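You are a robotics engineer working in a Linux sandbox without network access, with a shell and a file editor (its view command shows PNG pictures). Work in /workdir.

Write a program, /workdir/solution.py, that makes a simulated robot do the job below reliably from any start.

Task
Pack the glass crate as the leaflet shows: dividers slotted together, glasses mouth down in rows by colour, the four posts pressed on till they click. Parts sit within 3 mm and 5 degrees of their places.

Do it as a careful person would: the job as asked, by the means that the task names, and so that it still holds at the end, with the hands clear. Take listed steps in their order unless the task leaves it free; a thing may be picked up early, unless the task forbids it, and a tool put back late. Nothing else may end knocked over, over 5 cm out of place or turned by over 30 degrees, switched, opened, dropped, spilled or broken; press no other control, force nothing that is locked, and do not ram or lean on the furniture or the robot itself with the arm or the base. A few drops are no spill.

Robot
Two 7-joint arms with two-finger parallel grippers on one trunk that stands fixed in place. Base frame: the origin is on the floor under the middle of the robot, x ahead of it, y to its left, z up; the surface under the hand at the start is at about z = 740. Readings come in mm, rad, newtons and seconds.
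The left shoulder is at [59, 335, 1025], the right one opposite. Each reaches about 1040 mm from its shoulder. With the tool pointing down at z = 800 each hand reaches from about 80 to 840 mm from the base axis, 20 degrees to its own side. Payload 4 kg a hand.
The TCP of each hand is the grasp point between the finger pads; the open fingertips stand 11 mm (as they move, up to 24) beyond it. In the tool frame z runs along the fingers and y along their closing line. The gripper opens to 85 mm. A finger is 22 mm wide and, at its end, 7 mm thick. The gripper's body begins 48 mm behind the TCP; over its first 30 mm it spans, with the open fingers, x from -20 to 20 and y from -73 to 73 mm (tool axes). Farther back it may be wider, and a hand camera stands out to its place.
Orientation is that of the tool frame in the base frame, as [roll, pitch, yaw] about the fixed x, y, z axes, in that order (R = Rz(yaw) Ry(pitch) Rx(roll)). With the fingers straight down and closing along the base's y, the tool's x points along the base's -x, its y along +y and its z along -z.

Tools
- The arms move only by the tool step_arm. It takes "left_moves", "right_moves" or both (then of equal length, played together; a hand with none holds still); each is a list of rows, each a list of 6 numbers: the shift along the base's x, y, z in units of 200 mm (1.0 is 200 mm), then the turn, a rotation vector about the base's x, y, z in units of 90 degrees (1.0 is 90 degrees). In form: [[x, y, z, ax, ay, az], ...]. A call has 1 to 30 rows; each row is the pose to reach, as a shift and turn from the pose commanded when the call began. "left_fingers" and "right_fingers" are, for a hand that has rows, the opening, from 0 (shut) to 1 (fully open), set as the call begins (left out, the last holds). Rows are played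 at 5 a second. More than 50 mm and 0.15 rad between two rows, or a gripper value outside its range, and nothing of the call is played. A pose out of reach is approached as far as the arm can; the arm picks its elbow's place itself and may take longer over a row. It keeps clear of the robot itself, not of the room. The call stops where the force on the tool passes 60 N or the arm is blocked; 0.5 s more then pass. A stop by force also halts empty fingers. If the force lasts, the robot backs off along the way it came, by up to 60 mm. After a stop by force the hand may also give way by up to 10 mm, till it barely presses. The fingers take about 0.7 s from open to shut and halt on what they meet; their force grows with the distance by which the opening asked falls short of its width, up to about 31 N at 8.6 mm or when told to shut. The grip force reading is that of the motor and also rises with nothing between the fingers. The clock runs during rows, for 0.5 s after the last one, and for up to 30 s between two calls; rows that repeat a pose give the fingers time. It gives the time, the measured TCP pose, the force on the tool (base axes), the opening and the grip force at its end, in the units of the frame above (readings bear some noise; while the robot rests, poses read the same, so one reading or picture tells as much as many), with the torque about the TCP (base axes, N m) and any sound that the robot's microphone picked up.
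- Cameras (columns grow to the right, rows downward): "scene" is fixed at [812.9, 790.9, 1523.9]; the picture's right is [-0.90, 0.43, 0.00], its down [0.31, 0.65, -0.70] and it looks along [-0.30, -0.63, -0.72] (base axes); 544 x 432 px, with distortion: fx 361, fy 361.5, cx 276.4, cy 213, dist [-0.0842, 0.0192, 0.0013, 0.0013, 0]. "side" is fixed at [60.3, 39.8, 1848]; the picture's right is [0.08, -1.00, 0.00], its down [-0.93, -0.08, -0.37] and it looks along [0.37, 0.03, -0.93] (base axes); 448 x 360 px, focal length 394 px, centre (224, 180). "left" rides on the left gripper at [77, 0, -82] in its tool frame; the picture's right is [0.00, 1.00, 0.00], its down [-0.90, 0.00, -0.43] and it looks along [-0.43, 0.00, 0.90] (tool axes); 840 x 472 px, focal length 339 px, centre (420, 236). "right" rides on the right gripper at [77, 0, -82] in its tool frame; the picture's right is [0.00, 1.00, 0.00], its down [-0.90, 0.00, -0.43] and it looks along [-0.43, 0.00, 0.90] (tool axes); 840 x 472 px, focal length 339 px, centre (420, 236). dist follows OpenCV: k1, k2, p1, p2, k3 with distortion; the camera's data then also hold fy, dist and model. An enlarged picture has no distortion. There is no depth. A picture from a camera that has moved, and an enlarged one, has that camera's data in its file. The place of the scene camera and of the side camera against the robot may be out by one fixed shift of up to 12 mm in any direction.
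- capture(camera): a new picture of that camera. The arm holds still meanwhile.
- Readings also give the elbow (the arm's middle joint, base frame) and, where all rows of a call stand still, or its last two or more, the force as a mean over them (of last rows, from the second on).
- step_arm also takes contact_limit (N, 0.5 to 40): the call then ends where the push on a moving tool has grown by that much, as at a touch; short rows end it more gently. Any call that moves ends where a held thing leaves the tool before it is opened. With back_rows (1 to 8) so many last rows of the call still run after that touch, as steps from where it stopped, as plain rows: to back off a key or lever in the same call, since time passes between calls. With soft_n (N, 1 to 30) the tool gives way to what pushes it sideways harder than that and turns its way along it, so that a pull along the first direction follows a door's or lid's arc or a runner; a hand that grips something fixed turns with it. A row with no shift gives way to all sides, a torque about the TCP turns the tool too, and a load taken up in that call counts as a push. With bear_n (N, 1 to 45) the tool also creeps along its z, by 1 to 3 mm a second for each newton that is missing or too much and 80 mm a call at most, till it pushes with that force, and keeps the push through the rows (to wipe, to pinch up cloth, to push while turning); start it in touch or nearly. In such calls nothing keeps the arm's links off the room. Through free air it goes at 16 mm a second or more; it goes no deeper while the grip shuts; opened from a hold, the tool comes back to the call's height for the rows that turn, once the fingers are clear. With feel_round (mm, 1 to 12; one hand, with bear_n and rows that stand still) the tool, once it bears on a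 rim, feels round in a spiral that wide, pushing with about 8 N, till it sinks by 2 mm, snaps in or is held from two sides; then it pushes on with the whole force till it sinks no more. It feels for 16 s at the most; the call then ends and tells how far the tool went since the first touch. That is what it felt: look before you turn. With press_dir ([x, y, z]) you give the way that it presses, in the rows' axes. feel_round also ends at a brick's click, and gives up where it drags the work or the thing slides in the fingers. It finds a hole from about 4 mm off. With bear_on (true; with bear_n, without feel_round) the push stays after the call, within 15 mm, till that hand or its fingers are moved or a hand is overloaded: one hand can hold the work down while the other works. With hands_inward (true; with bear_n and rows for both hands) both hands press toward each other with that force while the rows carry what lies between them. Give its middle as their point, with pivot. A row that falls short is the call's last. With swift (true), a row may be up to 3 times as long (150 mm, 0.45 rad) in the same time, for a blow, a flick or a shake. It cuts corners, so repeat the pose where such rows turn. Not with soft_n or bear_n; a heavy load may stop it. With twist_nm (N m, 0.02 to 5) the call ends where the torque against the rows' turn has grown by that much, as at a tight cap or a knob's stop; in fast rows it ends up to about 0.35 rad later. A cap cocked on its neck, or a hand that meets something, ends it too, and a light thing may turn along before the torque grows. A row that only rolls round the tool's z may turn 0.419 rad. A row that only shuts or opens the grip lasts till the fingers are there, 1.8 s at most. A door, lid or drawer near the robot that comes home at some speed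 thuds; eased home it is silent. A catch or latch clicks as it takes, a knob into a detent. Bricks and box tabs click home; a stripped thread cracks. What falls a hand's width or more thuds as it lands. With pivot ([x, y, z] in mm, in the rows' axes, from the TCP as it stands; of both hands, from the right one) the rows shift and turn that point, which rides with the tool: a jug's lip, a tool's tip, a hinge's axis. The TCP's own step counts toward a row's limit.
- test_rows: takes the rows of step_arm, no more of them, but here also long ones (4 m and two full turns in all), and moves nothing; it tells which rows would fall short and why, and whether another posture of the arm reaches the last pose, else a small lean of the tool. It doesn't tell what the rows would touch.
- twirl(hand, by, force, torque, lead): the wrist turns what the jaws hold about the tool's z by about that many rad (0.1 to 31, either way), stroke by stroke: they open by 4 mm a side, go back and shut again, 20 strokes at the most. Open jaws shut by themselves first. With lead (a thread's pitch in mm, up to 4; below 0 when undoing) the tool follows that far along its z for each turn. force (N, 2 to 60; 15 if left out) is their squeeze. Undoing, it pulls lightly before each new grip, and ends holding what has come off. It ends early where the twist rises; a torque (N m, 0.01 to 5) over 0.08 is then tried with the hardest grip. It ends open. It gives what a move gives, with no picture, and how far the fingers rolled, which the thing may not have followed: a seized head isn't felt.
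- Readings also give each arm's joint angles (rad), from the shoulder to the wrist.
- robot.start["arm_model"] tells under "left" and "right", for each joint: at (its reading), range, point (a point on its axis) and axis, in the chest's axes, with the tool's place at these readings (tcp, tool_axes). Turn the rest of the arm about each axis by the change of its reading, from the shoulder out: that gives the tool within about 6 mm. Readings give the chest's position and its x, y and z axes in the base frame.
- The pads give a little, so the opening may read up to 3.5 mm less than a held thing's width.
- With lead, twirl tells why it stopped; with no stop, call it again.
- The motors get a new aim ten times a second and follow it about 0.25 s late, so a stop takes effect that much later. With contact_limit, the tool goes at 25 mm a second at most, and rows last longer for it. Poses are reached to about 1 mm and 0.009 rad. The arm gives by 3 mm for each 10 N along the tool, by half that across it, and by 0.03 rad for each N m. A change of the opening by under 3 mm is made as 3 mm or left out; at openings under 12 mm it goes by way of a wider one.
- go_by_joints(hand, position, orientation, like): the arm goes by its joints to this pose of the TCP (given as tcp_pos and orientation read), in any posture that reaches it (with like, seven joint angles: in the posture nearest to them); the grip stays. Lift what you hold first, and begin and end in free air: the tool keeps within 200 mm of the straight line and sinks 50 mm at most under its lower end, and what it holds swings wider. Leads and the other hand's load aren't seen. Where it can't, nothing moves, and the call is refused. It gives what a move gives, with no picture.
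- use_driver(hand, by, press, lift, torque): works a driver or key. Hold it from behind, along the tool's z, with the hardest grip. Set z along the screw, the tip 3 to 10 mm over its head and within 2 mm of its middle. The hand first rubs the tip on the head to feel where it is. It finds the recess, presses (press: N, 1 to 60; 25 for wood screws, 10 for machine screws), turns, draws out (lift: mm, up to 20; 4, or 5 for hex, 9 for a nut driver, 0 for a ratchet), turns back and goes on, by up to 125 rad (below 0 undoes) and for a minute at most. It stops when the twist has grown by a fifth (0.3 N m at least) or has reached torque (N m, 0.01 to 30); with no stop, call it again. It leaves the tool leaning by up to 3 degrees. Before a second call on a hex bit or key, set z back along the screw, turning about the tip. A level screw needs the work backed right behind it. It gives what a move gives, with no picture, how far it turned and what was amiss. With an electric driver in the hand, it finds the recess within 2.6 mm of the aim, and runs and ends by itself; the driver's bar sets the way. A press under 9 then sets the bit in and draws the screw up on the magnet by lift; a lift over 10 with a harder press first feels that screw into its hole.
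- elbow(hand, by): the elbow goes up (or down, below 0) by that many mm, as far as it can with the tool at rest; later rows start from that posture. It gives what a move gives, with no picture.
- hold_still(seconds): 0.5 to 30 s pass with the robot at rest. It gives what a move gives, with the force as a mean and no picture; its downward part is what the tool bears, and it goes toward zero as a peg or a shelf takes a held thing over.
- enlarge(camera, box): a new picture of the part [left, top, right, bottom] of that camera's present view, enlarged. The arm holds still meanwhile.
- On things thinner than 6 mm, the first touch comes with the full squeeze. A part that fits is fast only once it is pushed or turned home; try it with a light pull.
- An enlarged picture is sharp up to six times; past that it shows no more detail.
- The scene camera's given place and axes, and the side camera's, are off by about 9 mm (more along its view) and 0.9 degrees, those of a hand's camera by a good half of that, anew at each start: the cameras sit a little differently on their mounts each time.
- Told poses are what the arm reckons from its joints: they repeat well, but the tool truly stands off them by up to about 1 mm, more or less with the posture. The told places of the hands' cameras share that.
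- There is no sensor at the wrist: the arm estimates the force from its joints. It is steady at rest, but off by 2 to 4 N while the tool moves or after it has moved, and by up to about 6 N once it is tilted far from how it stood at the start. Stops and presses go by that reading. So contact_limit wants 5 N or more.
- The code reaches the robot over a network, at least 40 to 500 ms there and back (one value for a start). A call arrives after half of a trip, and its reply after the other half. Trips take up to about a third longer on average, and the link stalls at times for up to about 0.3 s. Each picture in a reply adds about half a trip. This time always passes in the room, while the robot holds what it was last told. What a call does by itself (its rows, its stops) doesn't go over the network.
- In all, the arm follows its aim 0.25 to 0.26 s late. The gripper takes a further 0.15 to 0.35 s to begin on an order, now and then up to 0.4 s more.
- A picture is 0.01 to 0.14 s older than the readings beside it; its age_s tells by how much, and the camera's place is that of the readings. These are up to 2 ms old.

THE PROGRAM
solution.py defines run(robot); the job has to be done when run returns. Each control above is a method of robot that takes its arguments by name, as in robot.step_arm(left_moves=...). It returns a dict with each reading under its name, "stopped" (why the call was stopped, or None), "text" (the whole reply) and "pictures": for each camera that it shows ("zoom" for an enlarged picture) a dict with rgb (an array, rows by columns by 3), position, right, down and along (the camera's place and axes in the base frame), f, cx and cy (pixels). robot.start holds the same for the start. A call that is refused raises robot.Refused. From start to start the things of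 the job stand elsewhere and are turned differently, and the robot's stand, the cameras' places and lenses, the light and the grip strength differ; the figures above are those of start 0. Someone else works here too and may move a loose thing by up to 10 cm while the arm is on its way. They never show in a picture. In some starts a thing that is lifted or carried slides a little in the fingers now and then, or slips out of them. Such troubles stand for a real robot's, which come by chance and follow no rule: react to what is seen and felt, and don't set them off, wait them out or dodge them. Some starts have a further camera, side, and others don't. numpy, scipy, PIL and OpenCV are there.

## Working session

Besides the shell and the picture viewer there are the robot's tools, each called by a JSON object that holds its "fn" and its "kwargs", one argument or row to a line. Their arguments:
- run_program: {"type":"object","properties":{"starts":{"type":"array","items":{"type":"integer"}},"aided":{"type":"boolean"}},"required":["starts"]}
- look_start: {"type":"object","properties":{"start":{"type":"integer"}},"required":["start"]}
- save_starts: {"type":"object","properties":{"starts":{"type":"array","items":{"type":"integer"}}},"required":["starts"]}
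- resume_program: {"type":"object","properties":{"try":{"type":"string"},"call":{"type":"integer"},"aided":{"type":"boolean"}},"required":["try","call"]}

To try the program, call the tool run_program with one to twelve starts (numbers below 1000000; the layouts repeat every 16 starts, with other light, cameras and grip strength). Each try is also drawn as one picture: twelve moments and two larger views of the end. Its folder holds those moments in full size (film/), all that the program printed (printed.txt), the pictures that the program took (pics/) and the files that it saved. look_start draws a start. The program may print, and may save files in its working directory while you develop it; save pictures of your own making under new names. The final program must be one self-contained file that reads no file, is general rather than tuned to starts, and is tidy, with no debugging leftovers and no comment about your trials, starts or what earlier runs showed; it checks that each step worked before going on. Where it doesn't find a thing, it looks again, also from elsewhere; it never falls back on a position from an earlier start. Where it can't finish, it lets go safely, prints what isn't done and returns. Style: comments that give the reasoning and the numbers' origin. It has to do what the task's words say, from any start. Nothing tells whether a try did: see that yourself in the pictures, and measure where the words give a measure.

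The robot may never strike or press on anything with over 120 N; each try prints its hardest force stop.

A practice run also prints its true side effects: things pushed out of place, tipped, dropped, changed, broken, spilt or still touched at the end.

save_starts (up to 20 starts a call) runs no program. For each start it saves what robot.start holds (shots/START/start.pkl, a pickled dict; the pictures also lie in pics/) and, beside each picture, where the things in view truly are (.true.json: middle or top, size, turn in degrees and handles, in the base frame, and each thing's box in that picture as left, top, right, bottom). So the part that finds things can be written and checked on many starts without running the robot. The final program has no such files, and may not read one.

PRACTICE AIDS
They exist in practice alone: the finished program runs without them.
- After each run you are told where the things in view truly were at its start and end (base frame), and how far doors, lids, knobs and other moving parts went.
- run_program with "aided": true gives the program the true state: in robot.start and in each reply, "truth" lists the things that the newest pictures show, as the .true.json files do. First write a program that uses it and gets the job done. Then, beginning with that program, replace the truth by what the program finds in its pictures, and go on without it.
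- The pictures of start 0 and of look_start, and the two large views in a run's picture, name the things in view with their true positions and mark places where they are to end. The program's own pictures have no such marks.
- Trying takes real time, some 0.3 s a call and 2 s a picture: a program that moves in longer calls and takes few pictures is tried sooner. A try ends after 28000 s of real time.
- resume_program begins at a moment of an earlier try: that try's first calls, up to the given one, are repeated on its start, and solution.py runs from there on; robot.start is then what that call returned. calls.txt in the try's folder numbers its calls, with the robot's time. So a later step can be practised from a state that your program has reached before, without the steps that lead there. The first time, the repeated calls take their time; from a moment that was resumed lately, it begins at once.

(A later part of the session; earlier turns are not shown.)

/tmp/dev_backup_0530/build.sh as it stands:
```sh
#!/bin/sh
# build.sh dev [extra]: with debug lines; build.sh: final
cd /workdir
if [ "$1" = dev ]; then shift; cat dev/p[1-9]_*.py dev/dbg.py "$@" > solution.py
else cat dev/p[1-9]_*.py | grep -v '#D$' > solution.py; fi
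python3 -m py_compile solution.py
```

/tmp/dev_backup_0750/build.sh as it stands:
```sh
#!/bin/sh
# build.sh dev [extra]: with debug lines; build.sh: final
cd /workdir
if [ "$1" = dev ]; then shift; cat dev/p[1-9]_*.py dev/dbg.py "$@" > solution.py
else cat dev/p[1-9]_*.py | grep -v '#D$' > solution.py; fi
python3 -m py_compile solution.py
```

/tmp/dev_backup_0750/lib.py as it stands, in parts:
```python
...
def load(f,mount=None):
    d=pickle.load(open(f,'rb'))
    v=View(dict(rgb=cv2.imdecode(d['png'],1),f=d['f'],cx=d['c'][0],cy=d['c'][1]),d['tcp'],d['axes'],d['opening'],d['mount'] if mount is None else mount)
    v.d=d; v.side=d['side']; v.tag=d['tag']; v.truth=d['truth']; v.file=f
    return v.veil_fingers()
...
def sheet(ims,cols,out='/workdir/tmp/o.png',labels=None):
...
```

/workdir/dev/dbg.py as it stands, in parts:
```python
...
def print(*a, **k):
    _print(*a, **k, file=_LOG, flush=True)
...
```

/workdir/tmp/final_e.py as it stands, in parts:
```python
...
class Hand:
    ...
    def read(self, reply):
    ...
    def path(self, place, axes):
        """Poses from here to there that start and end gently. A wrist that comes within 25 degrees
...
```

```bash
cd /workdir && sh dev/build.sh; for r in runs/032_*; do echo == $r; grep -E " cast |Setback|packed|Giving|didn't" $r/log.txt | cut -c1-90 | uniq -c | head -24; done; grep -vE "^ +\[" runs/032_start22022/log.txt | sed -n 8,40p | cut -c1-150;  cat > tmp/a.py <<'E'
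exec(open('/workdir/dev/lib.py').read())
F=sorted(glob.glob('/workdir/runs/032_start22022/w*.pkl'))
print([os.path.basename(f) for f in F[10:22]])
for s in (13013,19019,22022):
    V=[load(f) for f in sorted(glob.glob(f'/workdir/runs/032_start{s}/w*.pkl'))[:4]]
    print(s,[(v.side,np.median(v.rgb.mean(-1)).round(),np.mean(v.rgb.max(-1)>250).round(2)) for v in V[::2]])
E
python3 tmp/a.py
```

```text
== runs/032_start13013
      1 right cast [-0.01 -0.  ]
      1 left cast [0.01 0.  ]
      4 Setback: no white divider was found that can be taken.
      1 Setback: the white divider isn't where it was.
      2 Setback: the crate wasn't seen where it had been.
      1 The crate is packed.
== runs/032_start18018
      1 right cast [1.16 1.11]
      1 left cast [0.57 1.11]
      1 The crate is packed.
== runs/032_start19019
      1 right cast [ 1.02 -0.99]
      1 left cast [-0.91 -2.2 ]
      1 Setback: no red post was found that can be taken.
      1 The crate is packed.
== runs/032_start22022
      1 right cast [0.   0.01]
      1 left cast [0.   0.01]
      1 Setback: the white divider isn't where it was.
      4 Setback: the fingers didn't close on the white divider.
      1 Setback: the white divider isn't where it was.
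      2 Setback: the fingers didn't close on the white divider.
      1 Giving up: a step failed 6 times over.
      1 Not done: white divider not packed, black divider not packed, black divider not packed, gr
left cast [0.   0.01]
labels {0: np.float32(0.117702484), 180: 0, 270: np.float32(36.680172)}
   found black divider [561. 292. 765.] lean 0 x [ 0.01  1.   -0.  ] 0.92
   found black divider [506. 282. 765.] lean 0 x [ 0.01  1.   -0.  ] 0.83
outlook divider [450. 350.] 4 missing ['white']
   doubting white divider [260. 239. 758.] lean 0 0.49
lines 177
   doubting white divider [614. 347. 758.] lean 0 0.46
lines 125
lines 585
   seated [(np.float64(0.32), np.float64(4.7)), (np.float64(0.23), np.float64(5.1)), (np.float64(0.33), np.float64(7.9)), (np.float64(0.23), np.float6
outlook divider [435. -60.] 0 missing ['white']
lines 275
outlook divider [ 570. -230.] 1 missing ['white']
   doubting white divider [270. 118. 758.] lean 0 0.47
lines 201
lines 375
   found white divider [260. 239. 758.] lean 0 x [0.04 1.   0.  ] 0.49
   found white divider [270. 118. 758.] lean 0 x [0.02 1.   0.  ] 0.47
chose white divider [270. 118. 758.] left pack it yaw 89 lean 0 w 4+20 cost 1.71 [-14.   0.  21.] t 185.7
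   refind [ 7.75 22.01 -3.12] 0.5
   refind [ 7.52 29.38  4.37] 0.49
Setback: the white divider isn't where it was.
lines 135
   found black divider [506. 292. 765.] lean 0 x [ 0.01  1.   -0.  ] 0.94
   found black divider [561. 292. 765.] lean 0 x [ 0.01  1.   -0.  ] 0.9
outlook divider [450. 350.] 3 missing ['white']
   doubting white divider [261. 258. 758.] lean 0 0.48
lines 215
lines 475
   seated [(np.float64(0.33), np.float64(4.4)), (np.float64(0.29), np.float64(7.2)), (np.float64(0.26), np.float64(4.9)), (np.float64(0.23), np.float6
outlook divider [435. -60.] 0 missing ['white']
lines 361
['w010_survey.pkl', 'w011_survey.pkl', 'w012_survey.pkl', 'w013_survey.pkl', 'w014_views_round.pkl', 'w015_views_round.pkl', 'w016_views_round.pkl', 'w017_views_round.pkl', 'w018_views_round.pkl', 'w019_views_round.pkl', 'w020_views_round.pkl', 'w021_views_round.pkl']
13013 [('left', np.float64(196.0), np.float64(0.42)), ('right', np.float64(179.0), np.float64(0.32))]
19019 [('left', np.float64(183.0), np.float64(0.39)), ('right', np.float64(171.0), np.float64(0.29))]
22022 [('left', np.float64(221.0), np.float64(0.6)), ('right', np.float64(197.0), np.float64(0.46))]
```

```bash
cd /workdir && ls && ls dev tmp | head -120 && cmp solution.py tmp/final_e.py && echo same && wc -l solution.py
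```

```text
__pycache__
dev
pics
runs
shots
solution.py
start0
summ.py
tmp
dev:
base0.py
base1.py
build.sh
dbg.py
exp1.py
exp2.py
exp3.py
exp4.py
exp5.py
exp6.py
exp7.py
exp8.py
exp9.py
fing.py
geo1.py
geo2.py
handshape.py
lg.sh
lib.py
mkfall.py
mock.py
mont.py
p1_base.py
p2_edges.py
p3_crate.py
p4_parts.py
p5_strays.py
p6_hand.py
p7_grasps.py
p8_scene.py
p9_job.py
room.py
show.py
slips.py
t_bundle.py
t_cams.py
t_cast.py
t_check.py
t_col.py
t_cr.py
t_elbow.py
t_ends.py
t_err.py
t_fall.py
t_find.py
t_fing.py
t_g.py
t_g2.py
t_lab.py
t_meas.py
t_meas2.py
t_mount.py
t_oor.py
t_p2.py
t_p3.py
t_plan.py
t_stray.py
t_tray.py
vis0.py

tmp:
a.png
a.py
b.py
b1.py
b2.py
b3.py
b3a.txt
b3b.txt
b4.py
b5.py
b6.py
b7.py
bore.pkl
c.py
cast.pkl
cast_extra.py
d.py
dev_v1
dev_v2
divc.pkl
drops
e.py
ends.py
expo_extra.py
f.py
fall.pkl
fall_div.txt
final_a.py
final_b.py
final_c.py
final_d.py
final_e.py
g.py
geo1.npy
h.py
j.py
m.py
m0.png
m1.png
m2.png
m202.pkl
m3.png
mock
mounts.pkl
o.png
p7_job_v2.py
plan_in.pkl
plan_new.txt
plan_old.txt
prep_024_start108.pkl
prep_024_start124.pkl
prep_024_start126.pkl
prep_024_start142.pkl
prep_024_start80.pkl
prep_024_start82.pkl
prep_024_start83.pkl
prep_024_start85.pkl
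prep_024_start86.pkl
same
2417 solution.py
```

```bash
cd /workdir && cat dev/p4_parts.py
```

```text
# ---------------------------------------------------------------------------
# The parts: their shapes, and finding them
#
# A part's own z is up when it is packed, and its origin the middle of its foot.
# The measures were taken from close pictures.
# ---------------------------------------------------------------------------
TRAY = TABLE + 8.0          # the floor of both trays
RED = 33.0                  # hue: posts measure 45 and more, the pink tray and orange glasses up to 27
TABLE_HUE = np.array([13.0, 16.0])          # grey is near (0, 0)
HUES = {"green": (-22.0, 24.0), "orange": (20.0, 31.0), "blue": (-12.0, -17.0)}
DIVIDER_LENGTH, DIVIDER_THICKNESS, DIVIDER_HEIGHT = 188.0, 4.0, 36.0
GLASS_MOUTH, GLASS_BASE, GLASS_RIM_AT, GLASS_HEIGHT = 27.0, 21.2, 64.5, 66.0    # radii, heights
POST_RADIUS, POST_BODY, PIN_RADIUS, POST_HEIGHT = 11.0, 33.0, 4.9, 41.0


def cone_outline(eye, low, high, count):
    """The outline of a cone about z between two (height, radius) rings, as seen from `eye`:
    its two sides, and each ring where a face that is seen meets one that isn't."""
    slope = (high[1] - low[1]) / (high[0] - low[0])
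    facing = (low[1] + slope * (eye[2] - low[0])) / max(np.hypot(eye[0], eye[1]), 1e-6)
    half = np.degrees(np.arccos(np.clip(facing, -1, 1)))     # of the mantle that is seen
    parts = []
    for angle in bearing(eye) + np.array([-half, half]):
        out = heading(angle)
        side = line(low[1] * out + low[0] * UP, high[1] * out + high[0] * UP, count + 2, -out)[1:-1]
        side[:, 1] *= abs(facing) < 1
        parts.append(side)
    angles = np.linspace(0, 360, 2 * count, endpoint=False)
    on_seen_mantle = np.abs(wrapped(angles - bearing(eye))) < half
    for (height, radius), end_seen, inward in ((low, eye[2] < low[0], 1), (high, eye[2] > high[0], -1)):
        ring = arc(height * UP, radius, angles, 1.0)
        ring[:, 2, 2] = inward
        ring[:, 1] *= (on_seen_mantle != end_seen)[:, None]
        parts.append(ring)
    return np.concatenate(parts)


def unsigned(edges):
    return edges * np.array([1.0, 1.0, 0.0])[:, None]


def glass_base_shape(eye):
    """The thick base shows as a strongly coloured disc, whatever lies behind it."""
    return arc(GLASS_RIM_AT * UP, GLASS_BASE, np.arange(0, 360, 7.5))


def glass_shape(eye):
    """The outline. From above the whole base shows, with its inner face; from below the whole mouth."""
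    outline = unsigned(cone_outline(eye, (0.0, GLASS_MOUTH), (GLASS_RIM_AT, GLASS_BASE), 16)[:-32])
    base, inner = glass_base_shape(eye), arc(58.0 * UP, 18.25, np.arange(0, 360, 15))
    if eye[2] < GLASS_HEIGHT:
        base[base[:, 0, :2] @ eye[:2] < 0, 1] = inner[:, 1] = 0
    if eye[2] < 0:
        outline[-32:] = arc(0 * UP, GLASS_MOUTH, np.linspace(0, 360, 32, endpoint=False))
    return np.concatenate([base, inner, outline])


def post_shape(eye):
    """The body and the pin on top of it, whose last mm is bevelled."""
    body = cone_outline(eye, (0.0, POST_RADIUS), (POST_BODY, POST_RADIUS), 12)
    pin = cone_outline(eye, (POST_BODY, PIN_RADIUS), (POST_HEIGHT - 1.0, PIN_RADIUS), 6)
    for edges, radius, low, high in ((pin, POST_RADIUS, 0.0, POST_BODY), (body, PIN_RADIUS, POST_BODY, POST_HEIGHT)):
        # Where one lies before or behind the other there is red on both sides.
        ray = edges[:, None, 0] + unit(eye - edges[:, None, 0]) * np.arange(-44.0, 45.0)[:, None]
        inside = (np.hypot(ray[..., 0], ray[..., 1]) < radius) & (ray[..., 2] > low) & (ray[..., 2] < high)
        edges[inside.any(axis=1), 1] = 0
    return np.concatenate([body, pin])


def post_top_shape(eye):
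    """From above, the top's whole rim shows too, and tells how far off the post is."""
    return np.concatenate([post_shape(eye), arc(POST_BODY * UP, POST_RADIUS, bearing(eye) + np.arange(-100, 101, 8)),
                           arc(POST_HEIGHT * UP, PIN_RADIUS - 1.0, np.arange(0, 360, 30))])


def divider_shape(eye):
    """The outline, and the edge between face and long side where that side is well in view."""
    x, y, z = DIVIDER_LENGTH / 2, DIVIDER_THICKNESS / 2, DIVIDER_HEIGHT
    near = np.copysign(y, eye[1])
    upper, lower = (z, 0.0) if eye[2] > z / 2 else (0.0, z)
    over = abs(eye[2] - z / 2) - z / 2              # above 0 a long side is seen
    face = np.concatenate([line((4 - x, near, lower), (x - 4, near, lower), 20)]
                          + [line((end, rim, 4), (end, rim, z - 4), 6)
                             for end in (-x, x) for rim in [-near if eye[0] / end > 1 else near]])
    face[:, 1] *= abs(eye[1]) > 0.08 * np.linalg.norm(eye)
    side = np.concatenate([line((2 - x, near, upper), (x - 2, near, upper), 40)]
                          + [line((end, -1, upper), (end, 1, upper), 6) for end in (-x, x)])
    side[:, 1] *= over > 0.7 * abs(eye[1])
    rim = -near if over > 0 else near
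    return np.concatenate([line((2 - x, rim, upper), (x - 2, rim, upper), 40), side, face])


def slot_shape(eye):
    """The sides of the two slots, which reach halfway down from a white divider's top."""
    near = np.copysign(DIVIDER_THICKNESS / 2, eye[1])
    return np.concatenate([line((x + side, near, 20), (x + side, near, 32), 5)
                           for x in (-GUIDE_AT, GUIDE_AT) for side in (-2.3, 2.3)])


class Part:
    """A divider, glass or post: what it is, and its origin and axes in some frame."""

    def __init__(self, kind, colour, origin, axes):
        self.kind, self.colour = kind, colour
        self.origin, self.axes = np.array(origin, float), axes
        self.share = 0.0

    def at(self, point):
        return self.origin + np.asarray(point, float) @ self.axes.T

    def moved(self, origin, axes=None):
        return Part(self.kind, self.colour, origin, self.axes if axes is None else axes)

    @property
    def name(self):
        return f"{self.colour} {self.kind}"

    @property
    def middle(self):
        return self.at(UP * {"divider": DIVIDER_HEIGHT, "glass": GLASS_HEIGHT, "post": POST_BODY}[self.kind] / 2)

    @property
    def lean(self):
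        return angle_between(self.axes[:, 2], UP)

    def edges(self, view, shape=None):
        shape = shape or {"divider": divider_shape, "glass": glass_shape, "post": post_shape}[self.kind]
        return placed(shape((view.eye - self.origin) @ self.axes), self.axes, self.origin)

    def skin(self):
        """Points of its surface, some 6 mm apart, to keep a hand clear of."""
        if self.kind == "divider":
            return self.at(box_corners(np.linspace(-94, 94, 32), (-2, 2), np.linspace(0, DIVIDER_HEIGHT, 5)))
        if self.kind == "glass":
            rings = [(h, np.interp(h, (0, GLASS_RIM_AT), (GLASS_MOUTH, GLASS_BASE))) for h in (0, 22, 44, 55, 66)]
            rings.append((GLASS_HEIGHT, 11))
        else:
            rings = [(h, POST_RADIUS) for h in (0, 8, 16, 24, 32)] + [(0, 5), (41, PIN_RADIUS)]
        return self.at(np.concatenate([arc(h * UP, r, np.arange(0, 360, 20))[:, 0] for h, r in rings]))

    def within(self, origin, axes):
        """The same part, told in the frame that has this origin and these axes."""
        return self.moved((self.origin - origin) @ axes, axes.T @ self.axes)

    def out_of(self, origin, axes):
        return self.moved(origin + axes @ self.origin, axes @ self.axes)

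    def sought(self, view, shifts, turns, frame=np.eye(3), shape=None, channel="lab"):
        """The best of these shifts and turns, for a start too far off for `fitted`."""
        best = (-1.0, self)
        for turn in turns:
            turned = self.nudged(np.r_[0, 0, 0, turn], frame)
            edges = turned.edges(view, shape)
            scores = view.score_shifts(unsigned(edges) if channel == "lab" else edges, channel, shifts @ frame.T)
            if scores.max() > best[0]:
                best = (scores.max(), turned.moved(turned.origin + frame @ shifts[scores.argmax()]))
        return best[1]

    def nudged(self, numbers, frame):
        """Shifted, and turned about its middle, by six numbers in the axes of `frame`."""
        turn = turned_by(frame @ numbers[3:])
        return self.moved(self.middle + frame @ numbers[:3] + turn @ (self.origin - self.middle), turn @ self.axes)

    def end_for_end(self):
        return self.nudged(np.array([0, 0, 0, 0, 0, 180.0]), np.eye(3))

    def fitted(self, views, spread, frame=np.eye(3), shape=None, reaches=(4, 3, 2, 2)):
        """The part moved onto the pictures' edges; its `share` tells how well it lies on them."""
        numbers, share = fit_edges(views, lambda x, view: unsigned(self.nudged(x, frame).edges(view, shape)),
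                                   np.zeros(6), spread, reaches=reaches)
        part = self.nudged(numbers, frame)
        part.share = share
        return part


def lying_axes(angle):
    """Of a post on its side, with its pin toward this angle."""
    return turn_z(angle) @ turn_y(90.0)


def peaks(score, floor, spacing):
    """The indices of the local highs of a map that are above `floor`, best first."""
    highs = cv2.dilate(score, cv2.getStructuringElement(cv2.MORPH_ELLIPSE, (2 * spacing + 1,) * 2))
    found = np.argwhere((score >= highs) & (score > floor))
    return [tuple(i) for i in found[np.argsort(-score[tuple(found.T)])]]


def median_at(views, points, channel):
    """The median colour at these points over the pictures that show them."""
    seen = np.concatenate([pick(view.channel(channel), uv)[:, 0][view.sees(uv)]
                           for view in views for uv in [view.project(points)]])
    return np.median(seen, axis=0) if len(seen) else np.zeros(seen.shape[1])


def glass_colour(views, glass):
    """By the picture with the strongest hue, as glare whitens the base."""
    points = glass.at(arc(GLASS_HEIGHT * UP, 13.0, np.arange(0, 360, 30))[:, 0])
    hue = max((median_at([view], points, "hue") for view in views), key=np.linalg.norm)
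    name = min(HUES, key=lambda n: np.linalg.norm(hue - HUES[n]))
    return name if np.linalg.norm(hue - HUES[name]) < 0.7 * np.linalg.norm(HUES[name]) else None


def on_best_floor(views, glass):
    """The glass fitted on the table and on a tray, whichever is better. A lower one looks
    the same farther along the line of sight."""
    top = glass.at([GLASS_RIM_AT * UP])
    ray = sum((view.sees(view.project(top)) + 0.01) * unit(top[0] - view.eye) for view in views)
    return max((glass.moved(glass.origin + ray * (foot - glass.origin[2]) / ray[2])
                .fitted(views, (3, 3, 0.1, 0.01, 0.01, 0.01), reaches=(5, 3, 2, 2)) for foot in (TABLE, TRAY)),
               key=lambda fit: fit.share)


def find_glasses(views, centre, span, feet=(TABLE, TRAY)):
    """Upturned glasses by the ring of their base, which is a circle in a level plan."""
    step, angles = 1.5, np.radians(np.arange(0, 360, 15))
    ring = np.stack([np.cos(angles), np.sin(angles)], axis=1)
    candidates = []
    for foot in feet:
        points = plan_points(centre, 0.0, span + 25, step, foot + GLASS_RIM_AT)
        total, count = 0.0, 0.0
        for view in views:
            uv = view.project(points)
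            plan, seen = cv2.GaussianBlur(pick(view.channel("lab"), uv), (0, 0), 0.7), view.sees(uv)
            dx, dy = np.gradient(plan, axis=(0, 1))
            for c, s in ring[:len(ring) // 2].astype(np.float32):
                # An edge along the ring counts for it, one across it against.
                rise = np.linalg.norm(c * dx + s * dy, axis=-1) - np.linalg.norm(c * dy - s * dx, axis=-1)
                rise = np.where(seen, rise / (np.abs(rise) + 1.5), 0)
                for way in (1, -1):
                    shift = tuple(np.round(-way * GLASS_BASE / step * np.array([c, s])).astype(int))
                    total = total + np.roll(rise, shift, (0, 1))
                    count = count + np.roll(seen, shift, (0, 1))
        inner = (slice(16, -16),) * 2
        score = (total / np.maximum(count + 0.15 * len(ring), len(ring)))[inner].astype(np.float32)
        candidates += [(score[i], points[inner][i] - GLASS_RIM_AT * UP) for i in peaks(score, 0.45, 8)[:30]]
    glasses = []
    for score, origin in sorted(candidates, key=lambda c: -c[0]):
        if all(apart(origin, other.origin) > 44 for other in glasses):
            glass = Part("glass", None, origin, np.eye(3))
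            glass = glass.fitted(views, (3, 3, 2, 0.01, 0.01, 0.01), shape=glass_base_shape, reaches=(3, 2))
            glass.colour = glass_colour(views, glass)
            if glass.colour and glass.share > 0.6:
                glass = on_best_floor(views, glass)
                glass.score = score  #D
                # A mouth, seen from one side only, can pass for a base; it has no outline.
                if glass.share > 0.36:
                    glasses.append(glass)
    return glasses


class Tray:
    """The pink tray that the dividers stand on, as the rectangle round what is pink."""

    def __init__(self, views, centre, span):
        points = plan_points(centre, 0.0, span, 2.0, TRAY + 2)
        pink = share_of_views(views, points, lambda hue: (hue[..., 0] > hue[..., 1] + 7) & (hue[..., 0] < RED))
        pink = (pink > 0.5).astype(np.uint8)
        for step, size in ((cv2.MORPH_OPEN, 3), (cv2.MORPH_CLOSE, 9), (cv2.MORPH_OPEN, 15)):
            pink = cv2.morphologyEx(pink, step, np.ones((size, size)))
        patches, labels, sizes, _ = cv2.connectedComponentsWithStats(pink)
        if patches < 2:
            raise Setback("the dividers' tray wasn't found")
        patch = points[labels == 1 + sizes[1:, cv2.CC_STAT_AREA].argmax()]
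        middle, size, yaw = cv2.minAreaRect(patch[:, :2].astype(np.float32))
        self.origin, self.axes = np.r_[middle, TRAY], turn_z(wrapped(yaw, 90))
        self.half = np.array(size if abs(wrapped(yaw, 180)) < 45 else size[::-1]) / 2

    def floor_at(self, place):
        inside = np.abs((place - self.origin) @ self.axes)[:2] < self.half
        return TRAY if inside.all() else TABLE

    def at_leaflet(self, place):
        """Whether a place is by the leaflet, whose printed parts aren't to be mistaken for real ones."""
        x, y, _ = (place - self.origin) @ self.axes
        return x > self.half[0] + 25 and abs(y) < self.half[1] + 130

    def skin(self):
        """Its rim, 6 mm over its floor, and the leaflet's stand, which leans away behind it."""
        x, y = self.half - 1.5
        rim = [box_corners((-x, x), np.arange(-y, y, 5), [6]), box_corners(np.arange(-x, x, 5), (-y, y), [6])]
        leaflet = [box_corners([x + 0.3 * z], np.arange(-y - 100, y + 100, 20), [z]) for z in range(20, 260, 20)]
        return self.origin + np.concatenate(rim + leaflet) @ self.axes.T


def share_of_views(views, points, test, least=1):
    """For each point, the share of the pictures that show it, counted as no fewer than `least`,
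    whose hue there passes the test."""
    passed, count = 0.0, 0.0
    for view in views:
        uv = view.project(points)
        passed, count = passed + view.sees(uv) * test(pick(view.channel("hue"), uv)), count + view.sees(uv)
    return (passed / np.maximum(count, least)).astype(np.float32)


def divider_colour(views, divider):
    """White is over 1.2 times as light as the picture's median, and black under 0.9 times even
    in glare; the middle one of the pictures counts."""
    face = divider.at(box_corners(np.arange(-60, 61, 8), [0], (12, 20, 28)))
    lightness = [median_at([view], face, "lab")[0] / np.median(view.channel("lab")[view.clear > 0, 0])
                 for view in views if view.sees(view.project(face)).mean() > 0.3]
    divider.light = lightness  #D
    return "black" if np.median(lightness or [0]) < 1.0 else "white"


def find_dividers(views, centre, span, yaws, floor_at):
    """Upright dividers. From any side a divider is a band that is less red than the tray or
    table before its foot and beyond its top; a shadow is as red as they are."""
    step, candidates = 1.5, []
    for yaw, foot in itertools.product(yaws, (TABLE, TRAY)):
        across = heading(yaw + 90)
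        points = plan_points(centre, yaw, span + 95, (4 * step, step), foot)
        total, count = 0.0, 0.0
        for view in views:
            toward = np.sign((view.eye - points) @ across)[..., None] * across
            uvs = [view.project(points + offset) for offset in
                   (14 * UP, 33 * UP, DIVIDER_HEIGHT * UP - 5.5 * toward, 5.5 * toward)]
            low, high, beyond, before = (pick(view.channel("lab"), uv)[..., 1] for uv in uvs)
            seen = view.sees(uvs[2]) & view.sees(uvs[3])
            contrast = np.minimum(before - low, beyond - high) / np.maximum(np.maximum(before, beyond), 10)
            total, count = total + seen * np.clip(contrast, -0.1, 0.5), count + seen
        score = cv2.blur((total / np.maximum(count, 1.5)).astype(np.float32), (1, int(DIVIDER_LENGTH / step / 4)),
                         borderType=cv2.BORDER_CONSTANT)
        candidates += [(score[i], points[i], yaw) for i in peaks(score, 0.25, 6)[:8] if floor_at(points[i]) == foot]
    dividers = []
    for score, origin, yaw in sorted(candidates, key=lambda c: -c[0]):
        if all(abs((origin - other.origin) @ other.axes[:, 1]) > 20 or apart(origin, other.origin) > 190
               for other in dividers):
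            divider = Part("divider", None, origin, turn_z(yaw))
            divider = divider.fitted(views, (4, 1.5, 0.5, 0.01, 0.01, 1.5), divider.axes)
            divider.colour = divider_colour(views, divider)
            divider.score = score  #D
            dividers.append(divider)
    return [divider for divider in dividers if divider.share > 0.45]


def post_gap(a, b):
    """The distance between the axes of two posts' bodies; at 22 mm they touch side to side."""
    along = np.linspace(POST_RADIUS - 2, POST_BODY - POST_RADIUS + 2, 5)[:, None] * UP
    return np.linalg.norm(a.at(along)[:, None] - b.at(along), axis=-1).min()


def post_scores(views, post, shifts=np.zeros((1, 3))):
    """The mean over the pictures that show the post; where there is but one, a faint one is added.
    Edges of hue tell a post from shadows and rims; edges of any kind hold where glare pales it."""
    scores = [view.score_shifts(edges, channel, shifts)
              for view in views if view.sees(view.project(post.skin())).mean() > 0.6
              for outline in [post.edges(view)] for edges, channel in ((outline, "hue"), (unsigned(outline), "lab"))]
    return np.mean(scores + [np.full(len(shifts), 0.3)] * (4 - len(scores)), axis=0)


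def red_share(views, post):
    """How much of the post is red in the pictures that show it."""
    points = 0.7 * post.skin() + 0.3 * post.middle
    hues = [pick(view.channel("hue"), uv)[view.sees(uv), 0, 0] for view in views for uv in [view.project(points)]]
    return np.mean(np.concatenate(hues + [[0]]) > RED)


def bore_shade(views, post):
    """How light the middle of the post's foot is against its rim, in the pictures that it faces.
    From close by a bore measures up to 0.3, from afar up to 0.8; a pin measures more than that."""
    shades = []
    for view in views:
        middle, rim = (view.project(post.at(arc(0 * UP, radius, np.arange(0, 360, 30))[:, 0])) for radius in (2.5, 9.0))
        if angle_between(post.origin - view.eye, post.axes[:, 2]) < 60 and view.sees(rim).all():
            red = view.rgb[..., 0] + np.float32(1)
            shades.append(min(np.median(pick(red, middle)) / np.median(pick(red, rim)), 1.3))
    return np.mean(shades or [1.0])


def settled_post(views, post):
    """The post fitted on its floor, with the pin at the end where it and the bore fit better."""
    if post.lean < 45:
        return post.fitted(views, (2, 2, 0.5, 0.01, 0.01, 0.01), reaches=(3, 2))
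    ends = []
    for way in (post, post.end_for_end()):
        shifts = grid((1, 1), (1, 1), (8, 1)) @ way.axes.T * [1, 1, 0]
        way = way.moved(way.origin + shifts[post_scores(views, way, shifts).argmax()])
        ends.append(way.fitted(views, (2, 2, 0.5, 0.5, 0.5, 8), reaches=(3, 2, 2)))
    return max(ends, key=lambda end: end.share + post_scores(views, end)[0] - 0.5 * bore_shade(views, end))


def find_posts(views, centre, span, floor_at):
    """Posts, lying or standing. Only places near something red can hold one."""
    points = plan_points(centre, 0.0, span, 2.0, TRAY + POST_RADIUS - 2)
    red = cv2.blur(share_of_views(views, points, lambda hue: hue[..., 0] > RED), (7, 7)) > 0.28
    patches, labels = cv2.connectedComponents(cv2.dilate(red.astype(np.uint8), np.ones((5, 5))))
    candidates = []
    for patch in range(1, patches):
        places = points[labels == patch]
        places[:, 2] = [floor_at(place) for place in places]
        middle = places.mean(axis=0)
        poses = [Part("post", "red", middle, np.eye(3))]
        poses += [Part("post", "red", middle + POST_RADIUS * UP - POST_BODY / 2 * heading(a), lying_axes(a))
                  for a in np.arange(0, 360, 12)]
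        for pose in poses:
            scores = post_scores(views, pose, places - middle)
            for i in np.argsort(-scores)[:len(places) // 40]:
                candidates.append((scores[i], pose.moved(pose.origin + places[i] - middle)))
    tried = []
    for score, post in sorted(candidates, key=lambda c: -c[0]):
        if score > 0.35 and all(post_gap(post, other) > 18 for other in tried):
            post = settled_post(views, post)
            post.score = red_share(views, post)  #D
            post.share = min(post.share, post_scores(views, post)[0]) - 0.3 * (1 - red_share(views, post))
            tried.append(post)
    # Posts come to about 0.8, and to 0.5 in glare or from one picture; the gap between two to 0.4.
    return [post for post in tried if post.share > 0.44]
```

```bash
cd /workdir && cat dev/lib.py && cat tmp/expo_extra.py && cat dev/build.sh && ls runs/032_start22022 | head -60
```

```text
import sys,pickle,time,glob,json,os
_parts=[p for p in('p1_base','p2_edges','p3_crate','p4_parts','p5_strays') if os.path.exists(f'/workdir/dev/{p}.py')]
exec(''.join(open(f'/workdir/dev/{p}.py').read() for p in _parts))
np.set_printoptions(precision=2,suppress=True,linewidth=200)
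from PIL import Image, ImageDraw
def load(f,mount=None):
    d=pickle.load(open(f,'rb'))
    v=View(dict(rgb=cv2.imdecode(d['png'],1),f=d['f'],cx=d['c'][0],cy=d['c'][1]),d['tcp'],d['axes'],d['opening'],d['mount'] if mount is None else mount)
    v.d=d; v.side=d['side']; v.tag=d['tag']; v.truth=d['truth']; v.file=f
    return v.veil_fingers()
RUNS={int(p.split('start')[1]):p for p in glob.glob('/workdir/runs/00[67]_start*')}
def views(s,side=None,tags=None,mounts=None):
    out=[]
    for f in sorted(glob.glob(RUNS[s]+'/w*.pkl')):
        if tags and not any(f.endswith(t+'.pkl') for t in tags): continue
        v=load(f)
        if side and v.side!=side: continue
        if mounts: v.remount(mounts[s,v.side]); v.veil_fingers()
        out.append(v)
    return out
def truth(s):
    T={}
    for f in glob.glob(f'/workdir/shots/{s%16}/pics/*.true.json'):
        for t in json.load(open(f))['things']: T[(t['name'],tuple(t['centre']))]=t
    return [T[k] for k in sorted(T)]
def crop(v,centre,half,scale,edges=None,pts=None):
    c=v.project(np.array(centre,float)) if len(centre)==3 else np.array(centre,float)
    hx,hy=(half,half) if np.isscalar(half) else half
    M=np.array([[scale,0,-(c[0]-hx-0.5)*scale-0.5],[0,scale,-(c[1]-hy-0.5)*scale-0.5]])
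    im=cv2.warpAffine(v.rgb,M,(int(2*hx*scale),int(2*hy*scale)),flags=cv2.INTER_CUBIC)
    P=[]
    if edges is not None: P.append((edges[:,0],(255,255,0)))
    if pts is not None: P.append((np.array(pts,float),(0,255,255)))
    for p,col in P:
        for u in (v.project(p)-c+[hx,hy])*scale-0.5:
            if np.abs(u).max()<1e4: cv2.circle(im,(int(u[0]*16),int(u[1]*16)),14,col,-1,cv2.LINE_AA,4)
    return im
def sheet(ims,cols,out='/workdir/tmp/o.png',labels=None):
    w=max(i.shape[1] for i in ims);h=max(i.shape[0] for i in ims)
    W=np.zeros((h*((len(ims)+cols-1)//cols),w*cols,3),np.uint8)
    for k,i in enumerate(ims):
        if i.ndim==2: i=np.dstack([i]*3)
        i=np.ascontiguousarray(np.clip(i,0,255).astype(np.uint8))
        if labels: cv2.putText(i,str(labels[k]),(3,12),0,0.4,(255,255,0),1,cv2.LINE_AA)
        W[h*(k//cols):h*(k//cols)+i.shape[0],w*(k%cols):w*(k%cols)+i.shape[1]]=i
    Image.fromarray(W).save(out)
def load_pic(f,mount=np.zeros(6),opening=85.):
    j=json.load(open(f[:-4]+'.json')); R=np.array([j['right'],j['down'],j['along']]); U,_,Vt=np.linalg.svd(R.T@CAMERA_AXES); axes=U@Vt
    tcp=np.array(j['position'])-axes@[77,0,-82.]
    return View(dict(rgb=np.array(Image.open(f).convert('RGB')),f=j['f'],cx=j['cx'],cy=j['cy']),tcp,axes,opening,mount).veil_fingers()


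_run0 = run
def run(robot):
    warm, cool = np.float32([1.6] * 3), np.float32([0.6] * 3)
    flip = int(abs(robot.start["pictures"]["scene"]["position"][0]) * 10) % 2
    gains = dict(left=cool, right=cool) if not flip else dict(left=warm, right=warm)
    print("SIMULATED", gains)
    class R:
        def __getattr__(self, name):
            return getattr(robot, name)
        def capture(self, camera):
            r = robot.capture(camera=camera)
            p = r["pictures"][camera]
            return {**r, "pictures": {camera: {**p, "rgb": np.uint8(np.clip((p["rgb"] + np.float32(8)) * gains[camera] - 7.5, 0, 255))}}}
    _run0(R())
#!/bin/sh
# build.sh dev [extra]: with debug lines; build.sh: final
cd /workdir
if [ "$1" = dev ]; then shift; cat dev/p[1-9]_*.py dev/dbg.py "$@" > solution.py
else cat dev/p[1-9]_*.py | grep -v '#D$' > solution.py; fi
python3 -m py_compile solution.py
calls.txt
film
film.png
joints.txt
log.txt
pics
printed.txt
solution.py
w000_prepare.pkl
w001_prepare.pkl
w002_prepare.pkl
w003_prepare.pkl
w004_prepare.pkl
w005_prepare.pkl
w006_prepare.pkl
w007_prepare.pkl
w008_prepare.pkl
w009_prepare.pkl
w010_survey.pkl
w011_survey.pkl
w012_survey.pkl
w013_survey.pkl
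w014_views_round.pkl
w015_views_round.pkl
w016_views_round.pkl
w017_views_round.pkl
w018_views_round.pkl
w019_views_round.pkl
w020_views_round.pkl
w021_views_round.pkl
w022_views_round.pkl
w023_survey.pkl
w024_survey.pkl
w025_survey.pkl
w026_survey.pkl
w027_survey.pkl
w028_survey.pkl
w029_views_round.pkl
w030_views_round.pkl
w031_views_round.pkl
w032_take.pkl
w033_take.pkl
w034_views_round.pkl
w035_views_round.pkl
w036_views_round.pkl
w037_survey.pkl
w038_survey.pkl
w039_survey.pkl
w040_survey.pkl
w041_views_round.pkl
w042_views_round.pkl
w043_views_round.pkl
w044_views_round.pkl
w045_views_round.pkl
w046_views_round.pkl
w047_survey.pkl
w048_survey.pkl
w049_survey.pkl
w050_survey.pkl
w051_survey.pkl
```

```bash
cd /workdir && cat runs/032_start22022/log.txt | head -60; cat > tmp/a.py <<'E'
exec(open('/workdir/dev/lib.py').read())
vs=[load(f) for f in sorted(glob.glob('runs/032_start22022/w01[0-3]*.pkl'))]
sheet([cv2.resize(v.rgb,(630,354),interpolation=cv2.INTER_AREA) for v in vs],2,labels=[v.side+v.tag for v in vs])
E
python3 tmp/a.py
```

```text
SIMULATED {'left': array([1.6, 1.6, 1.6], dtype=float32), 'right': array([1.6, 1.6, 1.6], dtype=float32)}
left mount [-2.02 -0.05 -5.56 -0.36  0.62 -0.09] 0.84 [-0.223, 0.236, 0.003, 1.445, -0.005, 1.463, 0.229]
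right mount [ 2.26  3.97  6.06  0.06 -0.05  0.19] 0.99 [0.03, 0.258, 0.112, 1.415, -0.03, 1.471, 0.08]
find_crate [436.12 -59.76  -3.11 740.32] 0.88
right mount [ 2.34  4.18  5.95 -0.09 -0.09  0.08] [435.85 -60.18  -3.31 739.99] 0.89
right cast [0.   0.01]
left mount [-2.    0.18 -5.61 -0.56  0.7  -0.31] [434.78 -60.41  -3.31 739.85] 0.78
left cast [0.   0.01]
labels {0: np.float32(0.117702484), 180: 0, 270: np.float32(36.680172)}
   found black divider [561. 292. 765.] lean 0 x [ 0.01  1.   -0.  ] 0.92
   found black divider [506. 282. 765.] lean 0 x [ 0.01  1.   -0.  ] 0.83
outlook divider [450. 350.] 4 missing ['white']
   doubting white divider [260. 239. 758.] lean 0 0.49
lines 177
   doubting white divider [614. 347. 758.] lean 0 0.46
lines 125
lines 585
   seated [(np.float64(0.32), np.float64(4.7)), (np.float64(0.23), np.float64(5.1)), (np.float64(0.33), np.float64(7.9)), (np.float64(0.23), np.float64(4.6))]
outlook divider [435. -60.] 0 missing ['white']
lines 275
outlook divider [ 570. -230.] 1 missing ['white']
   doubting white divider [270. 118. 758.] lean 0 0.47
lines 201
lines 375
   found white divider [260. 239. 758.] lean 0 x [0.04 1.   0.  ] 0.49
   found white divider [270. 118. 758.] lean 0 x [0.02 1.   0.  ] 0.47
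chose white divider [270. 118. 758.] left pack it yaw 89 lean 0 w 4+20 cost 1.71 [-14.   0.  21.] t 185.7
   refind [ 7.75 22.01 -3.12] 0.5
   refind [ 7.52 29.38  4.37] 0.49
Setback: the white divider isn't where it was.
lines 135
   found black divider [506. 292. 765.] lean 0 x [ 0.01  1.   -0.  ] 0.94
   found black divider [561. 292. 765.] lean 0 x [ 0.01  1.   -0.  ] 0.9
outlook divider [450. 350.] 3 missing ['white']
   doubting white divider [261. 258. 758.] lean 0 0.48
lines 215
lines 475
   seated [(np.float64(0.33), np.float64(4.4)), (np.float64(0.29), np.float64(7.2)), (np.float64(0.26), np.float64(4.9)), (np.float64(0.23), np.float64(4.7))]
outlook divider [435. -60.] 0 missing ['white']
lines 361
outlook divider [ 570. -230.] 0 missing ['white']
lines 324
outlook divider [270. 118.] 0 missing ['white']
lines 245
   found white divider [261. 258. 758.] lean 0 x [0.01 1.   0.  ] 0.48
chose white divider [261. 258. 758.] left lay it elsewhere yaw 89 lean 0 w 4+20 cost 12.05 [-72.   0.  21.] t 354.3
   refind [ 11.35 -13.78  -8.94] 0.78
   refind [ 12.96 -15.15  -0.12] 0.82
   gripped 0.0 [ 0.28  0.17 -0.3 ] [-0.1  0.   1.8]
Setback: the fingers didn't close on the white divider.
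lines 260
   found black divider [561. 292. 766.] lean 0 x [ 0.01  1.   -0.  ] 0.91
   found black divider [506. 282. 765.] lean 0 x [ 0.01  1.   -0.  ] 0.84
outlook divider [450. 350.] 2 missing ['white']
lines 505
   seated [(np.float64(0.28), np.float64(4.6)), (np.float64(0.25), np.float64(4.7)), (np.float64(0.29), np.float64(5.0)), (np.float64(0.28), np.float64(5.0))]
outlook divider [435. -60.] 0 missing ['white']
lines 293
outlook divider [ 570. -230.] 1 missing ['white']
   doubting white divider [268. 177. 758.] lean 0 0.53
```

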